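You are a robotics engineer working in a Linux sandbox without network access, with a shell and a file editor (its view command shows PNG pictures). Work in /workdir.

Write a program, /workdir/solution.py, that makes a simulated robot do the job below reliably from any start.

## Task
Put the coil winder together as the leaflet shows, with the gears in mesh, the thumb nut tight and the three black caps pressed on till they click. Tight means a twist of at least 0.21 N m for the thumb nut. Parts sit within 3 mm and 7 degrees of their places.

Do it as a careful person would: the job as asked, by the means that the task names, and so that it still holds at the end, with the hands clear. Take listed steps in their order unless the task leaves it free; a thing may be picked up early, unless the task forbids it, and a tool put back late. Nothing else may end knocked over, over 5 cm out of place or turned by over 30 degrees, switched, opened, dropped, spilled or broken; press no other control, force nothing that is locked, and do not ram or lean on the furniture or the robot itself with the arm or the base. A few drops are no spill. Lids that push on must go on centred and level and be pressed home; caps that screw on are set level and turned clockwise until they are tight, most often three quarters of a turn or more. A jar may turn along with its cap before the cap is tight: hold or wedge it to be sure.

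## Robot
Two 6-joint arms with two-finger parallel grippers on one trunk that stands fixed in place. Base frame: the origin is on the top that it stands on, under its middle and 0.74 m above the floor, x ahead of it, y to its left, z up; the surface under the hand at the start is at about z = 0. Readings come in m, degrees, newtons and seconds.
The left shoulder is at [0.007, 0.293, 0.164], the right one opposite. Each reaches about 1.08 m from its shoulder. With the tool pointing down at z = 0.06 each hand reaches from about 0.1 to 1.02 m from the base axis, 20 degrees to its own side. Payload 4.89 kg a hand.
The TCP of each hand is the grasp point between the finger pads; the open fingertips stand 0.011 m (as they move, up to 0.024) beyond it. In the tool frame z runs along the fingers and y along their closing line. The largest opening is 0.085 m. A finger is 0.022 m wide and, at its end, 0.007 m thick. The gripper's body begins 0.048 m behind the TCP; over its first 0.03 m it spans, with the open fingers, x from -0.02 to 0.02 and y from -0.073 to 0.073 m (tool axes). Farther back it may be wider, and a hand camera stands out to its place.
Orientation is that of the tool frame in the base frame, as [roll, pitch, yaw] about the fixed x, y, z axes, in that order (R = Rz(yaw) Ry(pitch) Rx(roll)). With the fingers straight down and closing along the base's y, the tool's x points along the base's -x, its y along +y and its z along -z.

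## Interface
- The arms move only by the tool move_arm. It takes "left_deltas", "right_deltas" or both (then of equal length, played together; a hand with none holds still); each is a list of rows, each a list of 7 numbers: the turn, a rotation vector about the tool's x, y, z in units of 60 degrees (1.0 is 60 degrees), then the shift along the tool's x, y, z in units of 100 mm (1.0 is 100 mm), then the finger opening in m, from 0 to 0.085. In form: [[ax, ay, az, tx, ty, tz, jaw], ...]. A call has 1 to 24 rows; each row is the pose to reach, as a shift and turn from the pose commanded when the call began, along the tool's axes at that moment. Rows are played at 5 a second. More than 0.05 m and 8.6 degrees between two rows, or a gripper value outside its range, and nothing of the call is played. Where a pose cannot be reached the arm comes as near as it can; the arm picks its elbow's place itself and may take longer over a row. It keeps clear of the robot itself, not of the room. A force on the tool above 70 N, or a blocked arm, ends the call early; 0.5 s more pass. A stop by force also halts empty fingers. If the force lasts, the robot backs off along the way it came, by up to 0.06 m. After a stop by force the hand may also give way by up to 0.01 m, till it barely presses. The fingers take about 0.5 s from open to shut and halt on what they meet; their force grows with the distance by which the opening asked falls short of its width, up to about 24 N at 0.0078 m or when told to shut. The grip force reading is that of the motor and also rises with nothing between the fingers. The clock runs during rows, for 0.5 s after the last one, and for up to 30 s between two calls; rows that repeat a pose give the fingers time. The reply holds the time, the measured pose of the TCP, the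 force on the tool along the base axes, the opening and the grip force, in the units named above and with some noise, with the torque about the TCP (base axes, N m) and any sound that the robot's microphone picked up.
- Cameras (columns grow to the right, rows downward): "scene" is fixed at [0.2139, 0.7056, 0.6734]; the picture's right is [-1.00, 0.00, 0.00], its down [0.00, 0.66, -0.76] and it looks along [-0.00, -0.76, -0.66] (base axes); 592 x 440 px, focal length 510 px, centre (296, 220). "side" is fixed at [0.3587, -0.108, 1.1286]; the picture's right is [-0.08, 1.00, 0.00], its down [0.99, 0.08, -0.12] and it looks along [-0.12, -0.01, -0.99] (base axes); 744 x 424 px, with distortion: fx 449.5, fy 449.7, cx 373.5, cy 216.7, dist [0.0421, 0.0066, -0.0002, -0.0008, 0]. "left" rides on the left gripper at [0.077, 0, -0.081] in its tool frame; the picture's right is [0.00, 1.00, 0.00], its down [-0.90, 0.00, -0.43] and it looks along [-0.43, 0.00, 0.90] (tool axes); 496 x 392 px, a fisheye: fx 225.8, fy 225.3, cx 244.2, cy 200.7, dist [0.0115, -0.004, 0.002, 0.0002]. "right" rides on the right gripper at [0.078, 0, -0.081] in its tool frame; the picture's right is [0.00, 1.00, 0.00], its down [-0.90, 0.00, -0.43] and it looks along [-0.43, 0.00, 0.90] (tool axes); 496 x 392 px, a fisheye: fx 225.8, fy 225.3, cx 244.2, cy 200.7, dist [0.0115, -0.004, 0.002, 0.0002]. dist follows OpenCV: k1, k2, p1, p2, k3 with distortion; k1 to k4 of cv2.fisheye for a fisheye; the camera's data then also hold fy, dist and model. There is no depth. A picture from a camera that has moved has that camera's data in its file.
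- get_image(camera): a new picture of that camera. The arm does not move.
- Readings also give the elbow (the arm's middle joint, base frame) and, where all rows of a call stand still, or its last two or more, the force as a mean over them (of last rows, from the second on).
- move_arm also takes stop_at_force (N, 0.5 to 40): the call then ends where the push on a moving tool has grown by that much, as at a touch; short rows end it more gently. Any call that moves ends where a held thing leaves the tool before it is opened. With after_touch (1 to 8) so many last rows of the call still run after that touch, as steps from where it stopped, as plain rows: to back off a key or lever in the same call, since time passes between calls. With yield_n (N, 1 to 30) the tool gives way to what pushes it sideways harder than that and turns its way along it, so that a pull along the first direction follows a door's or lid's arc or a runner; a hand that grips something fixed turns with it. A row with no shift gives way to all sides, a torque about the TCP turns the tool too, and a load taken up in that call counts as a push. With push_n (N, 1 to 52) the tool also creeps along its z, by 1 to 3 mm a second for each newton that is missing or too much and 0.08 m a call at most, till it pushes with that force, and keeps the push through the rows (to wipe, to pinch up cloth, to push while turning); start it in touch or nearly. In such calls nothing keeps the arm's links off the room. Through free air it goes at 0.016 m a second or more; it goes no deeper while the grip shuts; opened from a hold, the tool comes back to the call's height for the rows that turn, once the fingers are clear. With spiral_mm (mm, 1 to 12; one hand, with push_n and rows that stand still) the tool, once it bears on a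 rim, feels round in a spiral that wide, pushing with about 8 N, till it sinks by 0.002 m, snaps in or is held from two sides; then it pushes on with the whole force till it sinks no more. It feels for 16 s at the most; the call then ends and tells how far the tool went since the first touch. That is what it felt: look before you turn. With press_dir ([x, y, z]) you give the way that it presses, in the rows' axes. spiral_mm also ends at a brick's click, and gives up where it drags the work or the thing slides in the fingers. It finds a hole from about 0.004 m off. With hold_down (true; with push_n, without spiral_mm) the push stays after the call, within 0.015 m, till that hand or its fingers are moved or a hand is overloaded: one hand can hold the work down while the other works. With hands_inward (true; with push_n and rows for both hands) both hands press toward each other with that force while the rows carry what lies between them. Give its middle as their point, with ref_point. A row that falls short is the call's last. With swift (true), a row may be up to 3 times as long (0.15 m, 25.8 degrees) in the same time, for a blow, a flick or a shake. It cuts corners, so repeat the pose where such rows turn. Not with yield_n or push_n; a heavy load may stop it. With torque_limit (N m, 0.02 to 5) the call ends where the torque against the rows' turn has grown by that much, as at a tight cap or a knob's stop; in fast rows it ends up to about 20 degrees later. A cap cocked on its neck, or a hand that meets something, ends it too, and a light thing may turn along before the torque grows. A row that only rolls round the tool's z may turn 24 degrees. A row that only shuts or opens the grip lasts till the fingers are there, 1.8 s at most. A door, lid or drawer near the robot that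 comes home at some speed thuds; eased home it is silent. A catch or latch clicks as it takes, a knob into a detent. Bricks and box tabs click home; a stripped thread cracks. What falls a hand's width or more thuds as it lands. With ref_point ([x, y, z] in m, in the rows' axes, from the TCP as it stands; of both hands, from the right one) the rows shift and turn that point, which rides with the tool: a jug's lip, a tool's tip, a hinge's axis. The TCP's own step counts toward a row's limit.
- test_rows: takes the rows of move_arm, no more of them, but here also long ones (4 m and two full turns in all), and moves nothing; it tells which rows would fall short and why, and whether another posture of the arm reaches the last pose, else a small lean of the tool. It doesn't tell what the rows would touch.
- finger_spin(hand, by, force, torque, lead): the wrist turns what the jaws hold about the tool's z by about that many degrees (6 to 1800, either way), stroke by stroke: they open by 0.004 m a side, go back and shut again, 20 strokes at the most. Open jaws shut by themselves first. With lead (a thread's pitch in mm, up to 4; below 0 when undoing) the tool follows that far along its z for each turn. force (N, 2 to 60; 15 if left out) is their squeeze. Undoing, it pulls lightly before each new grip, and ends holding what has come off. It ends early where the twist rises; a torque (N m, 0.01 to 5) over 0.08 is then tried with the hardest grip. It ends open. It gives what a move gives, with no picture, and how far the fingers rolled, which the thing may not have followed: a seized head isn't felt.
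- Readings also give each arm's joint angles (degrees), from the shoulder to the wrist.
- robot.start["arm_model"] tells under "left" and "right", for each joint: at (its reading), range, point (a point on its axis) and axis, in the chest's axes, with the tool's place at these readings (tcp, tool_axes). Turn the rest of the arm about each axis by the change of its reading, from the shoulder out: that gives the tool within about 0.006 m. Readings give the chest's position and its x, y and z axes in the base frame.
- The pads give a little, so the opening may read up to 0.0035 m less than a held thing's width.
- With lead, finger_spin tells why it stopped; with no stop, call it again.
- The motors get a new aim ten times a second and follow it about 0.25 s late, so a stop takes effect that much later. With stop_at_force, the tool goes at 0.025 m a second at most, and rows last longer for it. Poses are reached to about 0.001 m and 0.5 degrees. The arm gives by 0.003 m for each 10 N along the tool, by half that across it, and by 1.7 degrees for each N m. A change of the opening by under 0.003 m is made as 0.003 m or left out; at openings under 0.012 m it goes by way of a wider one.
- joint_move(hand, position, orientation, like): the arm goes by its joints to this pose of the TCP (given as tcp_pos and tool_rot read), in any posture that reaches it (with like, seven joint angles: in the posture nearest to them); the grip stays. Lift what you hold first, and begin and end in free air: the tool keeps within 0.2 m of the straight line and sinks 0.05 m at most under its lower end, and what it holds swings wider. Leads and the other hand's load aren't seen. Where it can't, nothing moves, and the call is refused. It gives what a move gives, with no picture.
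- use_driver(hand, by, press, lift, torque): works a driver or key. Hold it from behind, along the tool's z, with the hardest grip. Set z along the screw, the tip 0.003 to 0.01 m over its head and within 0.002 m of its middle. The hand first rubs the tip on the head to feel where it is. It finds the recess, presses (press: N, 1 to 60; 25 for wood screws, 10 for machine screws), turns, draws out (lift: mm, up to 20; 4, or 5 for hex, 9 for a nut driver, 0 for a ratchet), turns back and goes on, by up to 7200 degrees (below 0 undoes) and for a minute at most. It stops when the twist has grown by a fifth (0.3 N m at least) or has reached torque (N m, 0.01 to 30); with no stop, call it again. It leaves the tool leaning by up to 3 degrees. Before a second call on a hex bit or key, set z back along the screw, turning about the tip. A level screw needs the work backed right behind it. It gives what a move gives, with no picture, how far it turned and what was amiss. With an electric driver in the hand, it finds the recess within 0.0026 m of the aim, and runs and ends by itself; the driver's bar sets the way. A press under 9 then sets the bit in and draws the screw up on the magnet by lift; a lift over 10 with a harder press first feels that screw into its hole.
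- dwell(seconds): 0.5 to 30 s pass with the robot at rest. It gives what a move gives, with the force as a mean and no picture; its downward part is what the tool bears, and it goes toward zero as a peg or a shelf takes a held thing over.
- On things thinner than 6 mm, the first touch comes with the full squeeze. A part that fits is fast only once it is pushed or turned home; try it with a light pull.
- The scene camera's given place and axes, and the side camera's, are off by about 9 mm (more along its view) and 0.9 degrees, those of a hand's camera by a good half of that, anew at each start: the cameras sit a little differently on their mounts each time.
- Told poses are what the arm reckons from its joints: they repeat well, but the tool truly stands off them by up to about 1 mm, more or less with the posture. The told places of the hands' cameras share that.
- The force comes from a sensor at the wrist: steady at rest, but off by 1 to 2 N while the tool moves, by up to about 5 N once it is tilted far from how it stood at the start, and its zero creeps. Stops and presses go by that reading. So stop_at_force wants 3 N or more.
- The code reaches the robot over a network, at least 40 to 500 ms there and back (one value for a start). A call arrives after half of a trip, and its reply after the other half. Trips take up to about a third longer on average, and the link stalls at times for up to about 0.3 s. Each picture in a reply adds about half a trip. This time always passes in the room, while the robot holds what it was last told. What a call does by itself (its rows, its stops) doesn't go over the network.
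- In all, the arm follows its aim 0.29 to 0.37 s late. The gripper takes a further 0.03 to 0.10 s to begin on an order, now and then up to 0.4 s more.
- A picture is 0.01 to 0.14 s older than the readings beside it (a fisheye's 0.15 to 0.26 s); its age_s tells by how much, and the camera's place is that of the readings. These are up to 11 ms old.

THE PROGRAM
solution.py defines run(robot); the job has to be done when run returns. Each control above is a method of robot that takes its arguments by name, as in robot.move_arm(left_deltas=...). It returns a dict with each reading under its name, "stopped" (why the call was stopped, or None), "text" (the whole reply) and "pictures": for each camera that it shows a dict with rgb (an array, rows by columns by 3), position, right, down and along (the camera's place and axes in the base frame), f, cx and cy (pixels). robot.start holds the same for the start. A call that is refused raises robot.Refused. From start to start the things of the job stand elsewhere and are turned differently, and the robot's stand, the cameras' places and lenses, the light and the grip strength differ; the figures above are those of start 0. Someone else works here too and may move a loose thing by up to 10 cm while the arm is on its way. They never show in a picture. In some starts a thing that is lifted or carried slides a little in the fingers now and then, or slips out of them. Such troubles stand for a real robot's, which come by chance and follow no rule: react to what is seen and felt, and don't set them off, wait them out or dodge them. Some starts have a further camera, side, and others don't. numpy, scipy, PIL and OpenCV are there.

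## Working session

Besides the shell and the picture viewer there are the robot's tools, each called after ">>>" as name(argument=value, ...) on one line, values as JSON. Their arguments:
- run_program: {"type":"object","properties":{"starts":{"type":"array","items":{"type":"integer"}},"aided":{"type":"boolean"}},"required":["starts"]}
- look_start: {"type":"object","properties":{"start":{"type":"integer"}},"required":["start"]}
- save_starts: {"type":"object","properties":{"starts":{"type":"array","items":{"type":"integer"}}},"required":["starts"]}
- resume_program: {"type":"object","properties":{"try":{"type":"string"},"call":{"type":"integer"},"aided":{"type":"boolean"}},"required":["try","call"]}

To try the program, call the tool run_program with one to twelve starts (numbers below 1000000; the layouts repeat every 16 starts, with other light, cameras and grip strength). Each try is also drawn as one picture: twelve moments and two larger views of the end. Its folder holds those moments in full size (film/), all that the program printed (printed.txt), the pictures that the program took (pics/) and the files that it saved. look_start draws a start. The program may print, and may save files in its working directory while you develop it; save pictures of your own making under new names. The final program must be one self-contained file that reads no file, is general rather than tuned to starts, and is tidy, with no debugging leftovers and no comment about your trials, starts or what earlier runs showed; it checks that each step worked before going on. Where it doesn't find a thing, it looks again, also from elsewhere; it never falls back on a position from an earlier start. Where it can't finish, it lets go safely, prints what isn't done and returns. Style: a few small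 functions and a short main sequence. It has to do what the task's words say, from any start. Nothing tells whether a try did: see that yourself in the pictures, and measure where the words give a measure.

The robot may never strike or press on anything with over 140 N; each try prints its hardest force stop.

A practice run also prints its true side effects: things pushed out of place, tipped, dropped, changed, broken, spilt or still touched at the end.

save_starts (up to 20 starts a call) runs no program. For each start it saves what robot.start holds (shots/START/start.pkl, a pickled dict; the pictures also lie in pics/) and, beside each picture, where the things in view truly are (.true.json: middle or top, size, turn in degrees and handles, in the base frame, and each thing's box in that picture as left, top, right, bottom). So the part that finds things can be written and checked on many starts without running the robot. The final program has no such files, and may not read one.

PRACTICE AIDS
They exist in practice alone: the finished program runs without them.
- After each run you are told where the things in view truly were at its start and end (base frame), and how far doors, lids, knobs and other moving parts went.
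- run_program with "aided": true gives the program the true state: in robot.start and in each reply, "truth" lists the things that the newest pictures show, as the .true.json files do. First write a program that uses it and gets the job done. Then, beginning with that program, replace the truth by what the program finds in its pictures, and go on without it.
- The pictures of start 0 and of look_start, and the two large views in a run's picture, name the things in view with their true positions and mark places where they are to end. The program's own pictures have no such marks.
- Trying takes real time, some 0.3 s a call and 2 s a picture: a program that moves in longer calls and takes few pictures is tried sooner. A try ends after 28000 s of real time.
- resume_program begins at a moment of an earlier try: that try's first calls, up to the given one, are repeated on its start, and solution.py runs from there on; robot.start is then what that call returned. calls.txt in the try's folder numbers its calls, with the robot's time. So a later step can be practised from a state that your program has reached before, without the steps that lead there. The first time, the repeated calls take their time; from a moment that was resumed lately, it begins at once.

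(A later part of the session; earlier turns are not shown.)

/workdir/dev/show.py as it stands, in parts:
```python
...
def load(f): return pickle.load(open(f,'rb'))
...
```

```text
    truth winding mandrel [([0.485, -0.095, 0.032], -70.0, 0)]
[113] cal: p=[329.3 -20.5 135.1] y=90.3,-0.1 F=[-0.2  0.1  0. ] T=[-0.03, -0.04, 0.01] w=85.2 g=0.0

start 9: the program ran to its end; ended at 118 s after 80 calls; force stops 0; side effects: none; picture: runs/007_start9/film.png
truly, at the start (base frame, m): brake pad middle [0.246, 0.416, 0.008], turned -110.0 degrees; brake pad middle [0.355, 0.279, 0.008], turned -110.0 degrees; wire spool middle [0.38, 0.36, 0.024], turned -110.0 degrees; pressure plate middle [0.285, 0.305, 0.008], turned -110.0 degrees; guide pulley middle [0.214, 0.331, 0.011], turned -110.0 degrees; chuck pinion middle [0.3, -0.252, 0.022], turned -91.0 degrees; idler gear middle [0.303, -0.342, 0.014], turned -91.0 degrees; crank gear middle [0.438, -0.336, 0.023], turned -91.0 degrees; winding mandrel middle [0.447, 0.045, 0.032], turned -64.0 degrees; thumb nut middle [0.311, 0.391, 0.012], turned -110.0 degrees; push cap middle [0.37, -0.249, 0.011], turned -91.0 degrees; push cap middle [0.364, -0.304, 0.011], turned -91.0 degrees; push cap middle [0.435, -0.25, 0.011], turned -91.0 degrees; small carton middle [0.707, 0.46, 0.045], turned -84.0 degrees; leaflet middle [0.661, -0.067, 0.133], turned -90.0 degrees; mandrel holder middle [0.447, 0.045, 0.009], turned -64.0 degrees
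truly, at the end (base frame, m): brake pad middle [0.246, 0.416, 0.008], turned -110.0 degrees; brake pad middle [0.355, 0.279, 0.008], turned -110.0 degrees; wire spool middle [0.38, 0.36, 0.024], turned -110.0 degrees; pressure plate middle [0.285, 0.305, 0.008], turned -110.0 degrees; guide pulley middle [0.214, 0.331, 0.011], turned -110.0 degrees; chuck pinion middle [0.3, -0.252, 0.022], turned -91.0 degrees; idler gear middle [0.303, -0.342, 0.014], turned -91.0 degrees; crank gear middle [0.438, -0.336, 0.023], turned -91.0 degrees; winding mandrel middle [0.447, 0.045, 0.032], turned -64.0 degrees; thumb nut middle [0.311, 0.391, 0.012], turned -110.0 degrees; push cap middle [0.37, -0.249, 0.011], turned -91.0 degrees; push cap middle [0.364, -0.304, 0.011], turned -91.0 degrees; push cap middle [0.435, -0.25, 0.011], turned -91.0 degrees; spool parts tray middle [0.3, 0.347, 0.008], turned -110.0 degrees; gear tray middle [0.374, -0.304, 0.008], turned -91.0 degrees; small carton middle [0.707, 0.46, 0.045], turned -84.0 degrees
[4] park: p=[360.4 380.2 300.1] y=-0.1,0.0 F=[0.  0.2 0. ] T=[-0.04, 0.0, 0.0] w=85.3 g=0.2 
[8] park: p=[ 360.7 -380.1  300.3] y=0.0,-0.0 F=[ 0.1 -0.2  0.4] T=[0.01, 0.01, -0.02] w=85.3 g=0.1 
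    truth brake pad [([0.246, 0.416, 0.008], -110.0, 0), ([0.355, 0.279, 0.008], -110.0, 0)]
    truth wire spool [([0.38, 0.36, 0.024], -110.0, 0)]
    truth pressure plate [([0.285, 0.305, 0.008], -110.0, 0)]
    truth thumb nut [([0.311, 0.391, 0.012], -110.0, 0)]
    truth guide pulley [([0.214, 0.331, 0.011], -110.0, 0)]
[57] cal: p=[330.1  19.9 135.6] y=89.9,-0.0 F=[-0.2  0.1 -0.1] T=[-0.02, -0.02, 0.01] w=85.3 g=0.0 
    truth crank gear [([0.438, -0.336, 0.023], -91.0, 0)]
    truth idler gear [([0.303, -0.342, 0.014], -91.0, 0)]
    truth chuck pinion [([0.3, -0.252, 0.022], -91.0, 0)]
    truth push cap [([0.37, -0.249, 0.011], -91.0, 0), ([0.364, -0.304, 0.011], -91.0, 0), ([0.435, -0.25, 0.011], -91.0, 0)]
    truth winding mandrel [([0.447, 0.045, 0.032], -64.0, 0)]
[112] cal: p=[330.5 -20.1 135. ] y=89.8,-0.1 F=[-0.1  0.   0.2] T=[-0.02, -0.04, -0.03] w=85.3 g=0.0

start 10: the program ran to its end; ended at 111 s after 77 calls; force stops 0; side effects: none; picture: runs/007_start10/film.png
truly, at the start (base frame, m): brake pad middle [0.204, 0.423, 0.008], turned -76.0 degrees; brake pad middle [0.372, 0.373, 0.008], turned -76.0 degrees; wire spool middle [0.346, 0.455, 0.024], turned -76.0 degrees; pressure plate middle [0.299, 0.355, 0.008], turned -76.0 degrees; guide pulley middle [0.227, 0.336, 0.011], turned -76.0 degrees; chuck pinion middle [0.139, -0.184, 0.022], turned -93.0 degrees; idler gear middle [0.138, -0.274, 0.014], turned -93.0 degrees; crank gear middle [0.274, -0.272, 0.023], turned -93.0 degrees; winding mandrel middle [0.38, -0.08, 0.032], turned -96.0 degrees; thumb nut middle [0.272, 0.441, 0.012], turned -76.0 degrees; push cap middle [0.209, -0.183, 0.011], turned -93.0 degrees; push cap middle [0.201, -0.238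, 0.011], turned -93.0 degrees; push cap middle [0.274, -0.187, 0.011], turned -93.0 degrees; large unit middle [0.352, 0.935, 0.047], turned -30.0 degrees; leaflet middle [0.579, 0.048, 0.133], turned -93.0 degrees; large unit middle [0.352, 0.987, 0.047], turned -50.0 degrees
truly, at the end (base frame, m): brake pad middle [0.204, 0.423, 0.008], turned -76.0 degrees; brake pad middle [0.372, 0.373, 0.008], turned -76.0 degrees; wire spool middle [0.346, 0.455, 0.024], turned -76.0 degrees; pressure plate middle [0.299, 0.355, 0.008], turned -76.0 degrees; guide pulley middle [0.227, 0.336, 0.011], turned -76.0 degrees; chuck pinion middle [0.139, -0.184, 0.022], turned -93.0 degrees; idler gear middle [0.138, -0.274, 0.014], turned -93.0 degrees; crank gear middle [0.274, -0.272, 0.023], turned -93.0 degrees; winding mandrel middle [0.38, -0.08, 0.032], turned -96.0 degrees; thumb nut middle [0.272, 0.441, 0.012], turned -76.0 degrees; push cap middle [0.209, -0.183, 0.011], turned -93.0 degrees; push cap middle [0.201, -0.238, 0.011], turned -93.0 degrees; push cap middle [0.274, -0.187, 0.011], turned -93.0 degrees; spool parts tray middle [0.288, 0.398, 0.008], turned -76.0 degrees; gear tray middle [0.211, -0.238, 0.008], turned -93.0 degrees; small carton middle [0.657, 0.51, 0.045], turned -84.0 degrees
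[5] park: p=[360.1 379.9 299.1] y=0.1,-0.1 F=[-0.1  0.7  0.1] T=[-0.11, 0.01, 0.0] w=85.3 g=0.0 head pan, tilt: [7.6, 67.0]
[9] park: p=[ 360.3 -380.4  300.2] y=-0.1,-0.3 F=[-0.2  0.   0.2] T=[0.0, 0.0, 0.01] w=85.3 g=0.1 head pan, tilt: [7.6, 67.0]
    truth brake pad [([0.204, 0.423, 0.008], -76.0, 0), ([0.372, 0.373, 0.008], -76.0, 0)]
    truth wire spool [([0.346, 0.455, 0.024], -76.0, 0)]
    truth pressure plate [([0.299, 0.355, 0.008], -76.0, 0)]
    truth thumb nut [([0.272, 0.441, 0.012], -76.0, 0)]
    truth guide pulley [([0.227, 0.336, 0.011], -76.0, 0)]
[58] cal: p=[330.4  20.1 134.9] y=90.0,-0.1 F=[ 0.5  0.2 -0.4] T=[-0.02, 0.08, 0.01] w=85.3 g=0.0 head pan, tilt: [7.6, 67.0]
    truth crank gear [([0.274, -0.272, 0.023], -93.0, 0)]
    truth idler gear [([0.138, -0.274, 0.014], -93.0, 0)]
    truth chuck pinion [([0.139, -0.184, 0.022], -93.0, 0)]
    truth push cap [([0.209, -0.183, 0.011], -93.0, 0), ([0.201, -0.238, 0.011], -93.0, 0), ([0.274, -0.187, 0.011], -93.0, 0)]
    truth winding mandrel [([0.38, -0.08, 0.032], -96.0, 0)]
[105] cal: p=[330.5 -20.1 135.5] y=90.1,-0.2 F=[ 0.6 -0.1 -0.2] T=[0.02, 0.07, 0.01] w=85.3 g=0.0 head pan, tilt: [7.6, 67.0] hardest press of base, trunk or arm so far: 73 N stops so far: 6

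start 11: the program ran to its end; ended at 127 s after 79 calls; force stops 0; side effects: none; picture: runs/007_start11/film.png
truly, at the start (base frame, m): brake pad middle [0.2, 0.368, 0.008], turned -76.0 degrees; brake pad middle [0.368, 0.318, 0.008], turned -76.0 degrees; wire spool middle [0.342, 0.399, 0.024], turned -76.0 degrees; pressure plate middle [0.295, 0.299, 0.008], turned -76.0 degrees; guide pulley middle [0.223, 0.281, 0.011], turned -76.0 degrees; chuck pinion middle [0.41, -0.206, 0.022], turned -112.0 degrees; idler gear middle [0.381, -0.291, 0.014], turned -112.0 degrees; crank gear middle [0.509, -0.334, 0.023], turned -112.0 degrees; winding mandrel middle [0.443, -0.015, 0.032], turned -56.0 degrees; thumb nut middle [0.268, 0.385, 0.012], turned -76.0 degrees; push cap middle [0.477, -0.228, 0.011], turned -112.0 degrees; push cap middle [0.452, -0.277, 0.011], turned -112.0 degrees; push cap middle [0.537, -0.253, 0.011], turned -112.0 degrees; small carton middle [0.707, 0.46, 0.045], turned -84.0 degrees; mandrel holder middle [0.443, -0.015, 0.009], turned -56.0 degrees; gear tray middle [0.461, -0.281, 0.008], turned -112.0 degrees
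truly, at the end (base frame, m): brake pad middle [0.2, 0.368, 0.008], turned -76.0 degrees; brake pad middle [0.368, 0.318, 0.008], turned -76.0 degrees; wire spool middle [0.342, 0.399, 0.024], turned -76.0 degrees; pressure plate middle [0.295, 0.299, 0.008], turned -76.0 degrees; guide pulley middle [0.223, 0.281, 0.011], turned -76.0 degrees; chuck pinion middle [0.41, -0.206, 0.022], turned -112.0 degrees; idler gear middle [0.381, -0.291, 0.014], turned -112.0 degrees; crank gear middle [0.509, -0.334, 0.023], turned -112.0 degrees; winding mandrel middle [0.443, -0.015, 0.032], turned -56.0 degrees; thumb nut middle [0.268, 0.385, 0.012], turned -76.0 degrees; push cap middle [0.477, -0.228, 0.011], turned -112.0 degrees; push cap middle [0.452, -0.277, 0.011], turned -112.0 degrees; push cap middle [0.537, -0.253, 0.011], turned -112.0 degrees; spool parts tray middle [0.284, 0.343, 0.008], turned -76.0 degrees; gear tray middle [0.461, -0.281, 0.008], turned -112.0 degrees; leaflet middle [0.635, 0.139, 0.133], turned -84.0 degrees
[4] park: p=[359.9 380.2 300.2] y=0.0,-0.0 F=[ 0.4  0.1 -0.2] T=[-0.03, 0.07, 0.01] w=85.2 g=0.0 
[7] park: p=[ 360.4 -379.6  299.5] y=-0.1,0.1 F=[ 0.1  0.3 -0.9] T=[-0.04, 0.04, 0.01] w=85.2 g=0.0 
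    truth brake pad [([0.2, 0.368, 0.008], -76.0, 0), ([0.368, 0.318, 0.008], -76.0, 0)]
    truth wire spool [([0.342, 0.399, 0.024], -76.0, 0)]
    truth pressure plate [([0.295, 0.299, 0.008], -76.0, 0)]
    truth thumb nut [([0.268, 0.385, 0.012], -76.0, 0)]
    truth guide pulley [([0.223, 0.281, 0.011], -76.0, 0)]
[60] cal: p=[329.9  19.9 135.3] y=89.8,0.1 F=[-0.2 -0.3 -0.7] T=[0.02, -0.05, -0.02] w=85.2 g=0.0 
    truth crank gear [([0.509, -0.334, 0.023], -112.0, 0)]
    truth idler gear [([0.381, -0.291, 0.014], -112.0, 0)]
    truth chuck pinion [([0.41, -0.206, 0.022], -112.0, 0)]
    truth push cap [([0.477, -0.228, 0.011], -112.0, 0), ([0.452, -0.277, 0.011], -112.0, 0), ([0.537, -0.253, 0.011], -112.0, 0)]
    truth winding mandrel [([0.443, -0.015, 0.032], -56.0, 0)]
[120] cal: p=[330.1 -20.1 135.5] y=89.9,0.1 F=[ 0.2  0.2 -0.1] T=[-0.03, 0.04, -0.02] w=85.2 g=0.0

start 13: the program ran to its end; ended at 133 s after 80 calls; force stops 0; side effects: none; picture: runs/007_start13/film.png
truly, at the start (base frame, m): brake pad middle [0.352, 0.403, 0.008], turned -101.0 degrees; brake pad middle [0.481, 0.286, 0.008], turned -101.0 degrees; wire spool middle [0.493, 0.37, 0.024], turned -101.0 degrees; pressure plate middle [0.408, 0.3, 0.008], turned -101.0 degrees; guide pulley middle [0.334, 0.315, 0.011], turned -101.0 degrees; chuck pinion middle [0.235, -0.266, 0.022], turned -94.0 degrees; idler gear middle [0.233, -0.356, 0.014], turned -94.0 degrees; crank gear middle [0.369, -0.356, 0.023], turned -94.0 degrees; winding mandrel middle [0.489, -0.07, 0.032], turned -100.0 degrees; thumb nut middle [0.42, 0.389, 0.012], turned -101.0 degrees; push cap middle [0.305, -0.266, 0.011], turned -94.0 degrees; push cap middle [0.296,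 -0.321, 0.011], turned -94.0 degrees; push cap middle [0.37, -0.271, 0.011], turned -94.0 degrees; leaflet middle [0.657, -0.013, 0.133], turned -92.0 degrees; small carton middle [0.707, 0.46, 0.045], turned -84.0 degrees; mandrel holder middle [0.488, -0.07, 0.009], turned -100.0 degrees
truly, at the end (base frame, m): brake pad middle [0.352, 0.403, 0.008], turned -101.0 degrees; brake pad middle [0.481, 0.286, 0.008], turned -101.0 degrees; wire spool middle [0.493, 0.37, 0.024], turned -101.0 degrees; pressure plate middle [0.408, 0.3, 0.008], turned -101.0 degrees; guide pulley middle [0.334, 0.315, 0.011], turned -101.0 degrees; chuck pinion middle [0.235, -0.266, 0.022], turned -94.0 degrees; idler gear middle [0.233, -0.356, 0.014], turned -94.0 degrees; crank gear middle [0.369, -0.356, 0.023], turned -94.0 degrees; winding mandrel middle [0.489, -0.07, 0.032], turned -100.0 degrees; thumb nut middle [0.42, 0.389, 0.012], turned -101.0 degrees; push cap middle [0.305, -0.266, 0.011], turned -94.0 degrees; push cap middle [0.296, -0.321, 0.011], turned -94.0 degrees; push cap middle [0.37, -0.271, 0.011], turned -94.0 degrees; spool parts tray middle [0.417, 0.344, 0.008], turned -101.0 degrees; gear tray middle [0.306, -0.322, 0.008], turned -94.0 degrees; small carton middle [0.707, 0.46, 0.045], turned -84.0 degrees
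[4] park: p=[360.3 379.7 300.5] y=0.0,0.0 F=[ 0.1  0.  -0.1] T=[-0.01, 0.01, 0.02] w=85.1 g=0.1 
[9] park: p=[ 359.9 -380.7  300. ] y=0.1,0.0 F=[0.6 0.5 0. ] T=[-0.09, 0.08, 0.02] w=85.1 g=0.0 
    truth brake pad [([0.352, 0.403, 0.008], -101.0, 0), ([0.481, 0.286, 0.008], -101.0, 0)]
    truth wire spool [([0.493, 0.37, 0.024], -101.0, 0)]
    truth pressure plate [([0.408, 0.3, 0.008], -101.0, 0)]
    truth thumb nut [([0.42, 0.389, 0.012], -101.0, 0)]
    truth guide pulley [([0.334, 0.315, 0.011], -101.0, 0)]
[65] cal: p=[330.2  20.4 135.3] y=90.0,-0.3 F=[-0.4  0.2  0.5] T=[-0.03, -0.06, -0.01] w=85.1 g=0.1 
    truth crank gear [([0.369, -0.356, 0.023], -94.0, 0)]
    truth idler gear [([0.233, -0.356, 0.014], -94.0, 0)]
    truth chuck pinion [([0.235, -0.266, 0.022], -94.0, 0)]
    truth push cap [([0.305, -0.266, 0.011], -94.0, 0), ([0.296, -0.321, 0.011], -94.0, 0), ([0.37, -0.271, 0.011], -94.0, 0)]
    truth winding mandrel [([0.489, -0.07, 0.032], -100.0, 0)]
[127] cal: p=[330.1 -19.9 135.5] y=89.9,-0.1 F=[ 0.6  0.6 -0.2] T=[-0.1, 0.07, 0.01] w=85.1 g=0.1

start 15: the program ran to its end; ended at 148 s after 80 calls; force stops 0; side effects: none; picture: runs/007_start15/film.png
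truly, at the start (base frame, m): brake pad middle [0.268, 0.453, 0.008], turned -123.0 degrees; brake pad middle [0.345, 0.296, 0.008], turned -123.0 degrees; wire spool middle [0.387, 0.37, 0.024], turned -123.0 degrees; pressure plate middle [0.282, 0.337, 0.008], turned -123.0 degrees; guide pulley middle [0.219, 0.378, 0.011], turned -123.0 degrees; chuck pinion middle [0.209, -0.276, 0.022], turned -83.0 degrees; idler gear middle [0.225, -0.365, 0.014], turned -83.0 degrees; crank gear middle [0.358, -0.338, 0.023], turned -83.0 degrees; winding mandrel middle [0.447, -0.066, 0.032], turned -113.0 degrees; thumb nut middle [0.327, 0.415, 0.012], turned -123.0 degrees; push cap middle [0.277, -0.262, 0.011], turned -83.0 degrees; push cap middle [0.279, -0.318, 0.011], turned -83.0 degrees; push cap middle [0.342, -0.254, 0.011], turned -83.0 degrees; mandrel holder middle [0.447, -0.066, 0.009], turned -113.0 degrees; leaflet middle [0.621, 0.127, 0.133], turned -94.0 degrees; small carton middle [0.707, 0.46, 0.045], turned -84.0 degrees
truly, at the end (base frame, m): brake pad middle [0.268, 0.453, 0.008], turned -123.0 degrees; brake pad middle [0.345, 0.296, 0.008], turned -123.0 degrees; wire spool middle [0.387, 0.37, 0.024], turned -123.0 degrees; pressure plate middle [0.282, 0.337, 0.008], turned -123.0 degrees; guide pulley middle [0.219, 0.378, 0.011], turned -123.0 degrees; chuck pinion middle [0.209, -0.276, 0.022], turned -83.0 degrees; idler gear middle [0.225, -0.365, 0.014], turned -83.0 degrees; crank gear middle [0.358, -0.338, 0.023], turned -83.0 degrees; winding mandrel middle [0.447, -0.066, 0.032], turned -113.0 degrees; thumb nut middle [0.327, 0.415, 0.012], turned -123.0 degrees; push cap middle [0.277, -0.262, 0.011], turned -83.0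 degrees; push cap middle [0.279, -0.318, 0.011], turned -83.0 degrees; push cap middle [0.342, -0.254, 0.011], turned -83.0 degrees; spool parts tray middle [0.306, 0.374, 0.008], turned -123.0 degrees; gear tray middle [0.289, -0.316, 0.008], turned -83.0 degrees; leaflet middle [0.621, 0.127, 0.133], turned -94.0 degrees
[4] park: p=[359.7 380.3 300.3] y=0.0,-0.0 F=[-0.1 -0.5 -0.2] T=[0.09, -0.01, 0.02] w=85.2 g=0.1 
[10] park: p=[ 360.3 -379.7  299.5] y=0.0,0.1 F=[-0.8  0.8  0. ] T=[-0.11, -0.12, 0.01] w=85.2 g=0.1 
    truth brake pad [([0.268, 0.453, 0.008], -123.0, 0), ([0.345, 0.296, 0.008], -123.0, 0)]
    truth wire spool [([0.387, 0.37, 0.024], -123.0, 0)]
    truth pressure plate [([0.282, 0.337, 0.008], -123.0, 0)]
    truth thumb nut [([0.327, 0.415, 0.012], -123.0, 0)]
    truth guide pulley [([0.219, 0.378, 0.011], -123.0, 0)]
[72] cal: p=[329.5  19.6 134.7] y=89.8,-0.0 F=[ 0.4 -0.3  0.4] T=[0.02, 0.06, 0.01] w=85.2 g=0.0 
    truth crank gear [([0.358, -0.338, 0.023], -83.0, 0)]
    truth idler gear [([0.225, -0.365, 0.014], -83.0, 0)]
    truth chuck pinion [([0.209, -0.276, 0.022], -83.0, 0)]
    truth push cap [([0.277, -0.262, 0.011], -83.0, 0), ([0.279, -0.318, 0.011], -83.0, 0), ([0.342, -0.254, 0.011], -83.0, 0)]
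    truth winding mandrel [([0.447, -0.066, 0.032], -113.0, 0)]
[141] cal: p=[330.2 -20.4 135. ] y=90.2,0.1 F=[0.3 1.1 0.3] T=[-0.16, 0.06, 0.01] w=85.2 g=0.0
```

```bash
cd /workdir; ls; ls dev; ls runs; cat dev/p1_head.py dev/p2_view.py dev/p3_hand.py
```

```text
dev
pics
runs
shots
solution.py
start0
v
ba.py
ba2.py
ba3.py
cal0.pkl
e1.py
e2.py
e3.py
e4.py
e5.py
e6.py
geo.py
lib0.py
lib1.py
p1_head.py
p2_view.py
p3_hand.py
prof.py
show.py
002_start0
003_start0
004_start0
005_start0
006_start0
007_start1
007_start10
007_start11
007_start13
007_start15
007_start2
007_start3
007_start4
007_start5
007_start6
007_start8
007_start9
"""Assembles the coil winder in the order of its leaflet. Lengths in metres, angles in degrees."""
from dataclasses import dataclass

import cv2
import numpy as np
from scipy.ndimage import map_coordinates
from scipy.optimize import least_squares
from scipy.spatial.transform import Rotation

UP = np.array([0.0, 0.0, 1.0])
OPEN = 0.085
CLEAR = 0.135                     # height of the TCP at which an empty hand clears all the work


class Trouble(Exception):
    """A step did not work out."""


def turn(yaw):
    return Rotation.from_euler("z", yaw, degrees=True)


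def heading(yaw):
    return np.array([np.cos(np.radians(yaw)), np.sin(np.radians(yaw)), 0.0])


def bearing(vector):
    return np.degrees(np.arctan2(vector[1], vector[0]))


def wrap(angle, period=360.0):
    return (angle + period / 2) % period - period / 2


def at_height(point, z):
    return np.array([point[0], point[1], z])


def apart(a, b):
    return np.hypot(a[0] - b[0], a[1] - b[1])


# ---------------------------------------------------------------- pictures

class View:
    """A picture of a hand's fisheye camera, with the camera's place corrected for its mount."""

    def __init__(self, picture, mount):
        self.rgb = picture["rgb"].astype(np.float32)
        self.focal = np.array([picture["f"], picture["fy"]])
        self.middle = np.array([picture["cx"], picture["cy"]])
        self.bend = np.r_[np.asarray(picture["dist"])[::-1], 1.0]
        self.told_place = np.asarray(picture["position"], float)
        self.told_axes = Rotation.from_matrix(np.array([picture[k] for k in ("right", "down", "along")]).T)
        self.remount(mount)

    def remount(self, mount):
        self.place = self.told_place + self.told_axes.apply(mount[:3])
        self.axes = (self.told_axes * Rotation.from_rotvec(mount[3:6])).as_matrix()

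    def pixels(self, points):
        q = (points - self.place) @ self.axes
        across = np.hypot(q[..., 0], q[..., 1]) + 1e-12
        angle = np.arctan2(across, q[..., 2])
        return self.middle + self.focal * q[..., :2] * (angle * np.polyval(self.bend, angle ** 2) / across)[..., None]

    def free(self, pixels):
        """Which pixels lie in the picture, clear of the open gripper."""
        x, y = np.moveaxis((pixels - self.middle) / self.focal, -1, 0)
        return (np.hypot(x, y) < 1.03) & (pixels[..., 1] > 4) & ((y < 0.04) | ((abs(x) < 0.24) & (y < 0.45)))

    def colours(self, pixels):
        where = [pixels[..., 1], pixels[..., 0]]
        return np.stack([map_coordinates(self.rgb[..., c], where, order=1, mode="nearest") for c in range(3)], -1)

    def plan(self, centre, half, step):
        """The level plane through centre as seen from above: its points, colours and what is in sight."""
        ticks = np.arange(-round(half / step), round(half / step) + 1) * step
        points = centre + np.stack([*np.meshgrid(ticks, ticks), np.zeros((len(ticks),) * 2)], -1)
        pixels = self.pixels(points)
        return points, self.colours(pixels), self.free(pixels)

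    def edges(self, points, tangents, reach):
        """The sharpest change of colour within reach pixels across each point of an outline."""
        start = self.pixels(points)
        along = self.pixels(points + 1e-4 * tangents) - start
        normals = along[:, ::-1] * [1, -1] / np.linalg.norm(along, axis=1)[:, None]
        steps = np.arange(-reach - 1.0, reach + 1.01, 0.25)
        line = self.colours(start[:, None] + steps[:, None] * normals[:, None])
        change = np.linalg.norm(line[:, 6:] - line[:, :-6], axis=2)
        steps = steps[3:-3]
        best = np.clip(change.argmax(1), 1, len(steps) - 2)
        before, peak, after = (change[np.arange(len(best)), best + k] for k in (-1, 0, 1))
        shift = steps[best] + 0.125 * (before - after) / np.minimum(before - 2 * peak + after, -1e-6)
        found = (peak > 7) & (peak >= np.maximum(before, after))
        return start + shift[:, None] * normals, normals, found


def edge_field(colours, seen):
    """The direction of the edge at each point as a complex number of twice its angle; near 0 without an edge."""
    smooth = cv2.GaussianBlur(colours, (0, 0), 1.0)
    slope = cv2.Sobel(smooth, cv2.CV_32F, 1, 0) + 1j * cv2.Sobel(smooth, cv2.CV_32F, 0, 1)
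    field = (slope ** 2).sum(2)
    return seen * field / (abs(field) + 30.0 ** 2)


def outline_match(field, points, tangents, step):
    """How well an outline, put down at each point of a plan, lies along the edges there (1 at best)."""
    cells = np.round(points[:, :2] / step).astype(int)
    half = abs(cells).max()
    kernel = np.zeros((2 * half + 1,) * 2, complex)
    np.add.at(kernel, (cells[:, 1] + half, cells[:, 0] + half), -(tangents[:, 0] + 1j * tangents[:, 1]) ** 2)
    return sum(cv2.filter2D(part(field).astype(np.float32), -1, part(kernel).astype(np.float32),
                            borderType=cv2.BORDER_CONSTANT) for part in (np.real, np.imag)) / len(points)


def circle(radius, z, count=48):
    angles = np.arange(count) * 2 * np.pi / count
    out = np.stack([np.cos(angles), np.sin(angles), 0 * angles], 1)
    return radius * out + z * UP, np.cross(UP, out)


def line(a, b, z, count):
    a, b = at_height(a, z), at_height(b, z)
    return np.linspace(a, b, count), np.tile((b - a) / np.linalg.norm(b - a), (count, 1))


def joined(outlines):
    return tuple(np.concatenate(parts) for parts in zip(*outlines))


# ---------------------------------------------------------------- hands

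def tool(yaw, lean=0.0):
    """Fingers down with the camera behind them as seen along yaw; lean swings the fingers that way."""
    return Rotation.from_euler("YZ"[::-1], [yaw, 180.0 - lean], degrees=True)


def fingertips(opening):
    """How far the fingertips stand beyond the TCP."""
    return 0.011 + 0.93 * (np.sqrt(0.05715 ** 2 - (opening / 2 - 0.0049) ** 2) - 0.04304)


class Hand:
    def __init__(self, robot, side):
        self.robot, self.side = robot, side
        self.root = at_height(robot.start["arm_model"][side]["point"][0], 0.0)
        self.outward = np.sign(self.root[1])
        self.mount = np.zeros(6)
        self.jaw = OPEN
        self.read(robot.start)

    def read(self, reply):
        self.reply = reply
        self.pos = np.array(reply[self.side + "_tcp_pos"], float)
        self.rot = Rotation.from_euler("xyz", reply[self.side + "_tool_rot"], degrees=True)
        self.force = np.array(reply[self.side + "_contact_force"], float)
        self.width = reply[self.side + "_gripper_width"]
        self.squeeze = reply[self.side + "_gripper_force"]
        self.yaw = bearing(self.rot.apply([0, 1, 0])) - 90.0
        self.yaw = wrap(self.yaw + 30 * self.outward) - 30 * self.outward
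        self.lean = np.degrees(np.arcsin(self.rot.apply(UP) @ heading(self.yaw)))
        return reply

    def play(self, poses, **options):
        """Plays poses given in the base frame; tells why the call was stopped, if it was."""
        back = self.rot.inv()
        rows = [[*(back * rot).as_rotvec(degrees=True) / 60, *back.apply(pos - self.pos) * 10, self.jaw]
                for pos, rot in poses]
        rows = np.array(rows, float).tolist()
        return self.read(self.robot.move_arm(**{self.side + "_deltas": rows}, **options))["stopped"]

    def move(self, pos, yaw=None, lean=None, step=0.035, **options):
        """Goes along a straight line; tells why it was stopped, if it was."""
        goal = np.r_[pos, self.yaw if yaw is None else yaw, self.lean if lean is None else lean]
        while True:
            start = np.r_[self.pos, self.yaw, self.lean]
            way = goal - start
            count = int(max(np.linalg.norm(way[:3]) / step, np.linalg.norm(way[3:]) / 8.0)) + 1
            marks = start + way * np.minimum(np.arange(1, count + 2) / count, 1)[:24, None]
            stopped = self.play([(m[:3], tool(*m[3:])) for m in marks], **options)
            if stopped or count < 24 or np.allclose(np.r_[self.pos, self.yaw, self.lean], start, atol=0.002):
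                return stopped

    def travel(self, pos, yaw, lean=0.0, height=CLEAR):
        """Up, across and down."""
        height = max(height, pos[2])
        if self.pos[2] < height - 0.003:
            self.move(at_height(self.pos, height))
        self.move(at_height(pos, max(height, min(self.pos[2], pos[2] + 0.03))), yaw, lean)
        if self.pos[2] > pos[2] + 0.003:
            self.move(pos, yaw, lean)

    def grip(self, opening):
        self.jaw = float(np.clip(opening, 0.0, OPEN))
        return self.play([(self.pos, self.rot)] * 3)

    def look(self):
        return View(self.robot.get_image(camera=self.side)["pictures"][self.side], self.mount)

    def park(self):
        self.travel(self.root + [0.30, -0.04 * self.outward, 0.30], 0.0, height=0.30)
```

```bash
cd /workdir; cat dev/lib1.py dev/show.py dev/e6.py; cat dev/ba3.py; ls runs/007_start10; cat runs/007_start10/calls.txt | head -100
```

```text
import pickle
np.set_printoptions(suppress=True, linewidth=200, precision=4)
def log(A, tag):
    r = A.reply
    extra = [l for l in r['text'].split('\n') if not l.startswith(('left_', 'right_', 'chest', 'time_s', 'left joints', 'right joints'))]
    print(f"[{r['time_s']:.0f}] {tag}: p={(A.pos*1e3).round(1)} y={A.yaw:.1f},{A.lean:.1f} F={A.force} T={r[A.side+'_ft_torque']} w={A.width*1e3:.1f} g={A.squeeze} {' '.join(extra).replace('the commanded pose', '')[:200]}")
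def snap(A, tag, name=None):
    r = A.robot.get_image(camera=A.side)
    pickle.dump(dict(pic=r['pictures'][A.side], p=A.pos, R=A.rot.as_matrix(), truth=r.get('truth'), w=A.width, mount=A.mount, side=A.side, plate=getattr(A, 'plate', None)), open(f'{tag}.pkl', 'wb'))
    if name: print('    truth', name, [(t['centre'], t['yaw'], t['tilt']) for t in r['truth'] if t['name'] == name])
    return r
import pickle, sys, numpy as np, cv2
from PIL import Image
def load(f): return pickle.load(open(f,'rb'))
def sheet(ims, cols, out, scale=1):
    h=max(i.shape[0] for i in ims); w=max(i.shape[1] for i in ims)
    rows=(len(ims)+cols-1)//cols
    S=np.zeros((rows*h,cols*w,3),np.uint8)
    for k,i in enumerate(ims):
        if i.ndim==2: i=np.dstack([i]*3)
        S[(k//cols)*h:(k//cols)*h+i.shape[0],(k%cols)*w:(k%cols)*w+i.shape[1]]=i
    if scale!=1: S=cv2.resize(S,None,fx=scale,fy=scale,interpolation=cv2.INTER_CUBIC)
    Image.fromarray(S).save(out)
def run(robot):
    H = [Hand(robot, 'left'), Hand(robot, 'right')]
    for h in H: h.park(); log(h, 'park')
    for h in H:
        h.travel(np.array([0.40, 0.29 * h.outward, 0.26]), 0.0, height=0.26); r = snap(h, f'survey_{h.side}')
        names = ['brake pad', 'wire spool', 'pressure plate', 'thumb nut', 'guide pulley'] if h.side == 'left' else ['crank gear', 'idler gear', 'chuck pinion', 'push cap', 'winding mandrel']
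        for n in names:
            c = [np.array(t['centre']) for t in r['truth'] if t['name'] == n]
            if not c: print('not in view', n); continue
            c = c[0]; yaw = float(np.clip(bearing(c - h.root), -80, 80))
            p = at_height(c, 0.09) + heading(yaw) * max(0.05 if n != 'winding mandrel' else 0.0, 0.27 - apart(c, h.root))
            h.travel(p, yaw); r = snap(h, 'close_' + n.replace(' ', '_'), n)
        h.travel(np.array([0.38, 0.0, 0.26]), 0.0, height=0.26); snap(h, f'plate_{h.side}')
        for k, yaw in enumerate((-90, -45, 0, 45, 90)):
            h.travel(np.array([0.33, 0.02 * h.outward, 0.135]), yaw); snap(h, f'cal_{h.side}_{k}')
        log(h, 'cal')
        h.park()
exec(open('ba2.py').read().split("np.set_printoptions")[0].replace("print(it,np.median(abs(res(x))).round(3))","pass"))
np.set_printoptions(suppress=True,linewidth=200)
def run(mask,pv,label):
    def res2(x):
        Mm=x[18:31].copy(); Mm[2]=.014; P,N,K=model(Mm); e=x[31:40]*mask; r=[]
        P[K==0,2]+=e[0]; v=x[40:].reshape(2,12,6)*pv
        for j,s in enumerate(pics):
            y=x[9*j:9*j+9]; Pw=world(y[6:],P)
            for k,(p,(i,q,n)) in enumerate(zip(pics[s],obs[s])):
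                p=dict(p); p['f']=p['f']*(1+e[1]); p['fy']=p['fy']*(1+e[1]+e[5]); p['cx']=p['cx']+e[2]*200; p['cy']=p['cy']+e[3]*200; p['dist']=p['dist']+[e[4],0,0,0]
                r.append(((proj(p,y[:6]+v[j,k],Pw[i])-q)*n).sum(1)+e[6])
        return np.concatenate(r+[(x[18:31]-M0)*30,x[31:40]*.1,(x[40:].reshape(-1,6)*0.12/np.array([.00015]*3+[.0008]*3)).ravel()])
    x=np.r_[X['left'],X['right'],M,np.zeros(9),np.zeros(144)]
    n=len(x) if pv else 40
    f=lambda z:res2(np.r_[z,np.zeros(len(x)-n)])
    z=least_squares(f,x[:n],loss='soft_l1',f_scale=.2,x_scale=1e-3,max_nfev=15); x[:n]=z.x
    print(label,'cost %.1f'%z.cost,'med %.3f'%np.median(abs(z.fun[:1600])),'e',(x[31:38]*[1e3,1e3,200,200,1,1e3,1]).round(3))
    print('   ',(x[18:31]*1e3).round(2))
    for j in (0,9): print('   ',(x[j:j+3]*1e3).round(2),np.degrees(x[j+3:j+6]).round(3),(x[j+6:j+8]*1e3).round(2),np.degrees(x[j+8]).round(3))
    if pv: print((x[40:].reshape(-1,6).std(0)*1e3).round(2))
run(np.array([1,0,0,0,0,0,0,0,0]),0,'edge z')
run(np.array([1,1,1,1,1,1,0,0,0]),0,'edge z+intr')
run(np.array([1,0,0,0,0,0,0,0,0]),1,'edge z+perview')
run(np.array([1,1,1,1,1,1,0,0,0]),1,'all')
cal_left_0.pkl
cal_left_1.pkl
cal_left_2.pkl
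cal_left_3.pkl
cal_left_4.pkl
cal_right_0.pkl
cal_right_1.pkl
cal_right_2.pkl
cal_right_3.pkl
cal_right_4.pkl
calls.txt
close_brake_pad.pkl
close_chuck_pinion.pkl
close_crank_gear.pkl
close_guide_pulley.pkl
close_idler_gear.pkl
close_pressure_plate.pkl
close_push_cap.pkl
close_thumb_nut.pkl
close_winding_mandrel.pkl
close_wire_spool.pkl
film
film.png
pics
plate_left.pkl
plate_right.pkl
printed.txt
solution.py
survey_left.pkl
survey_right.pkl
1 1.2 s move_arm
2 4.7 s move_arm
3 8.2 s move_arm
4 9.4 s move_arm
5 11.1 s move_arm
6 12.4 s move_arm
7 12.6 s get_image
8 15.0 s move_arm
9 16.5 s move_arm
10 16.7 s get_image
11 18.3 s move_arm
12 20.0 s move_arm
13 21.4 s move_arm
14 21.7 s get_image
15 23.4 s move_arm
16 25.2 s move_arm
17 26.7 s move_arm
18 26.9 s get_image
19 28.5 s move_arm
20 30.4 s move_arm
21 31.9 s move_arm
22 32.1 s get_image
23 33.7 s move_arm
24 35.8 s move_arm
25 37.2 s move_arm
26 37.5 s get_image
27 39.7 s move_arm
28 42.6 s move_arm
29 42.8 s get_image
30 46.4 s move_arm
31 47.6 s move_arm
32 47.9 s get_image
33 50.3 s move_arm
34 50.5 s get_image
35 52.9 s move_arm
36 53.1 s get_image
37 55.5 s move_arm
38 55.8 s get_image
39 58.1 s move_arm
40 58.4 s get_image
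41 60.6 s move_arm
42 64.0 s move_arm
43 65.7 s move_arm
44 67.0 s move_arm
45 67.2 s get_image
46 69.4 s move_arm
47 70.9 s move_arm
48 71.1 s get_image
49 72.7 s move_arm
50 74.4 s move_arm
51 75.5 s move_arm
52 75.7 s get_image
53 76.8 s move_arm
54 77.8 s move_arm
55 78.1 s get_image
56 79.2 s move_arm
57 80.3 s move_arm
58 80.5 s get_image
59 82.9 s move_arm
60 84.6 s move_arm
61 84.8 s get_image
62 87.0 s move_arm
63 89.3 s move_arm
64 89.5 s get_image
65 93.1 s move_arm
66 94.4 s move_arm
67 94.6 s get_image
68 97.0 s move_arm
69 97.2 s get_image
70 99.6 s move_arm
71 99.8 s get_image
72 102.2 s move_arm
73 102.4 s get_image
74 104.8 s move_arm
75 105.0 s get_image
76 107.2 s move_arm
77 110.7 s move_arm
```

```bash
cd /workdir; cat runs/007_start10/printed.txt | cut -c1-600 | head -60; python -c "
import pickle
d=pickle.load(open('runs/007_start10/close_push_cap.pkl','rb'))
print(d['p'], d['truth'])
"
```

```text
[5] park: p=[360.1 379.9 299.1] y=0.1,-0.1 F=[-0.1  0.7  0.1] T=[-0.11, 0.01, 0.0] w=85.3 g=0.0 head pan, tilt: [7.6, 67.0]
[9] park: p=[ 360.3 -380.4  300.2] y=-0.1,-0.3 F=[-0.2  0.   0.2] T=[0.0, 0.0, 0.01] w=85.3 g=0.1 head pan, tilt: [7.6, 67.0]
    truth brake pad [([0.204, 0.423, 0.008], -76.0, 0), ([0.372, 0.373, 0.008], -76.0, 0)]
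    truth wire spool [([0.346, 0.455, 0.024], -76.0, 0)]
    truth pressure plate [([0.299, 0.355, 0.008], -76.0, 0)]
    truth thumb nut [([0.272, 0.441, 0.012], -76.0, 0)]
    truth guide pulley [([0.227, 0.336, 0.011], -76.0, 0)]
[58] cal: p=[330.4  20.1 134.9] y=90.0,-0.1 F=[ 0.5  0.2 -0.4] T=[-0.02, 0.08, 0.01] w=85.3 g=0.0 head pan, tilt: [7.6, 67.0]
    truth crank gear [([0.274, -0.272, 0.023], -93.0, 0)]
    truth idler gear [([0.138, -0.274, 0.014], -93.0, 0)]
    truth chuck pinion [([0.139, -0.184, 0.022], -93.0, 0)]
    truth push cap [([0.209, -0.183, 0.011], -93.0, 0), ([0.201, -0.238, 0.011], -93.0, 0), ([0.274, -0.187, 0.011], -93.0, 0)]
    truth winding mandrel [([0.38, -0.08, 0.032], -96.0, 0)]
[105] cal: p=[330.5 -20.1 135.5] y=90.1,-0.2 F=[ 0.6 -0.1 -0.2] T=[0.02, 0.07, 0.01] w=85.3 g=0.0 head pan, tilt: [7.6, 67.0] hardest press of base, trunk or arm so far: 73 N stops so far: 6
[ 0.2345 -0.2016  0.1327] [{'name': 'brake pad', 'centre': [0.204, 0.423, 0.008], 'size': [0.04, 0.04, 0.008], 'yaw': -76.0, 'tilt': 0, 'foot_top_z': [0.004, 0.012]}, {'name': 'brake pad', 'centre': [0.372, 0.373, 0.008], 'size': [0.04, 0.04, 0.008], 'yaw': -76.0, 'tilt': 0, 'foot_top_z': [0.004, 0.012]}, {'name': 'wire spool', 'centre': [0.346, 0.455, 0.024], 'size': [0.054, 0.054, 0.04], 'yaw': -76.0, 'tilt': 0, 'foot_top_z': [0.004, 0.044]}, {'name': 'pressure plate', 'centre': [0.299, 0.355, 0.008], 'size': [0.032, 0.032, 0.008], 'yaw': -76.0, 'tilt': 0, 'foot_top_z': [0.004, 0.012]}, {'name': 'guide pulley', 'centre': [0.227, 0.336, 0.011], 'size': [0.034, 0.034, 0.014], 'yaw': -76.0, 'tilt': 0, 'foot_top_z': [0.004, 0.018]}, {'name': 'chuck pinion', 'centre': [0.139, -0.184, 0.022], 'size': [0.028, 0.028, 0.036], 'yaw': -93.0, 'tilt': 0, 'foot_top_z': [0.004, 0.04]},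 {'name': 'idler gear', 'centre': [0.138, -0.274, 0.014], 'size': [0.04, 0.04, 0.02], 'yaw': -93.0, 'tilt': 0, 'foot_top_z': [0.004, 0.024]}, {'name': 'crank gear', 'centre': [0.274, -0.272, 0.023], 'size': [0.056, 0.056, 0.038], 'yaw': -93.0, 'tilt': 0, 'foot_top_z': [0.004, 0.042]}, {'name': 'winding mandrel', 'centre': [0.38, -0.08, 0.032], 'size': [0.014, 0.014, 0.056], 'yaw': -96.0, 'tilt': 0, 'foot_top_z': [0.004, 0.06]}, {'name': 'thumb nut', 'centre': [0.272, 0.441, 0.012], 'size': [0.03, 0.03, 0.016], 'yaw': -76.0, 'tilt': 0, 'foot_top_z': [0.004, 0.02]}, {'name': 'push cap', 'centre': [0.209, -0.183, 0.011], 'size': [0.017, 0.017, 0.014], 'yaw': -93.0, 'tilt': 0, 'foot_top_z': [0.004, 0.018]}, {'name': 'push cap', 'centre': [0.201, -0.238, 0.011], 'size': [0.017, 0.017, 0.014], 'yaw': -93.0, 'tilt': 0, 'foot_top_z': [0.004, 0.018]}, {'name': 'push cap', 'centre': [0.274, -0.187, 0.011], 'size': [0.017, 0.017, 0.014], 'yaw': -93.0, 'tilt': 0, 'foot_top_z': [0.004, 0.018]}, {'name': 'gear tray', 'centre': [0.211, -0.238, 0.008], 'size': [0.21, 0.25, 0.016], 'yaw': -93.0, 'tilt': 0, 'foot_top_z': [0.0, 0.016]}, {'name': 'mandrel holder', 'centre': [0.38, -0.08, 0.009], 'size': [0.048, 0.048, 0.018], 'yaw': -96.0, 'tilt': 0, 'foot_top_z': [0.0, 0.018]}, {'name': 'spool parts tray', 'centre': [0.288, 0.398, 0.008], 'size': [0.21, 0.25, 0.016], 'yaw': -76.0, 'tilt': 0, 'foot_top_z': [0.0, 0.016]}]
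```

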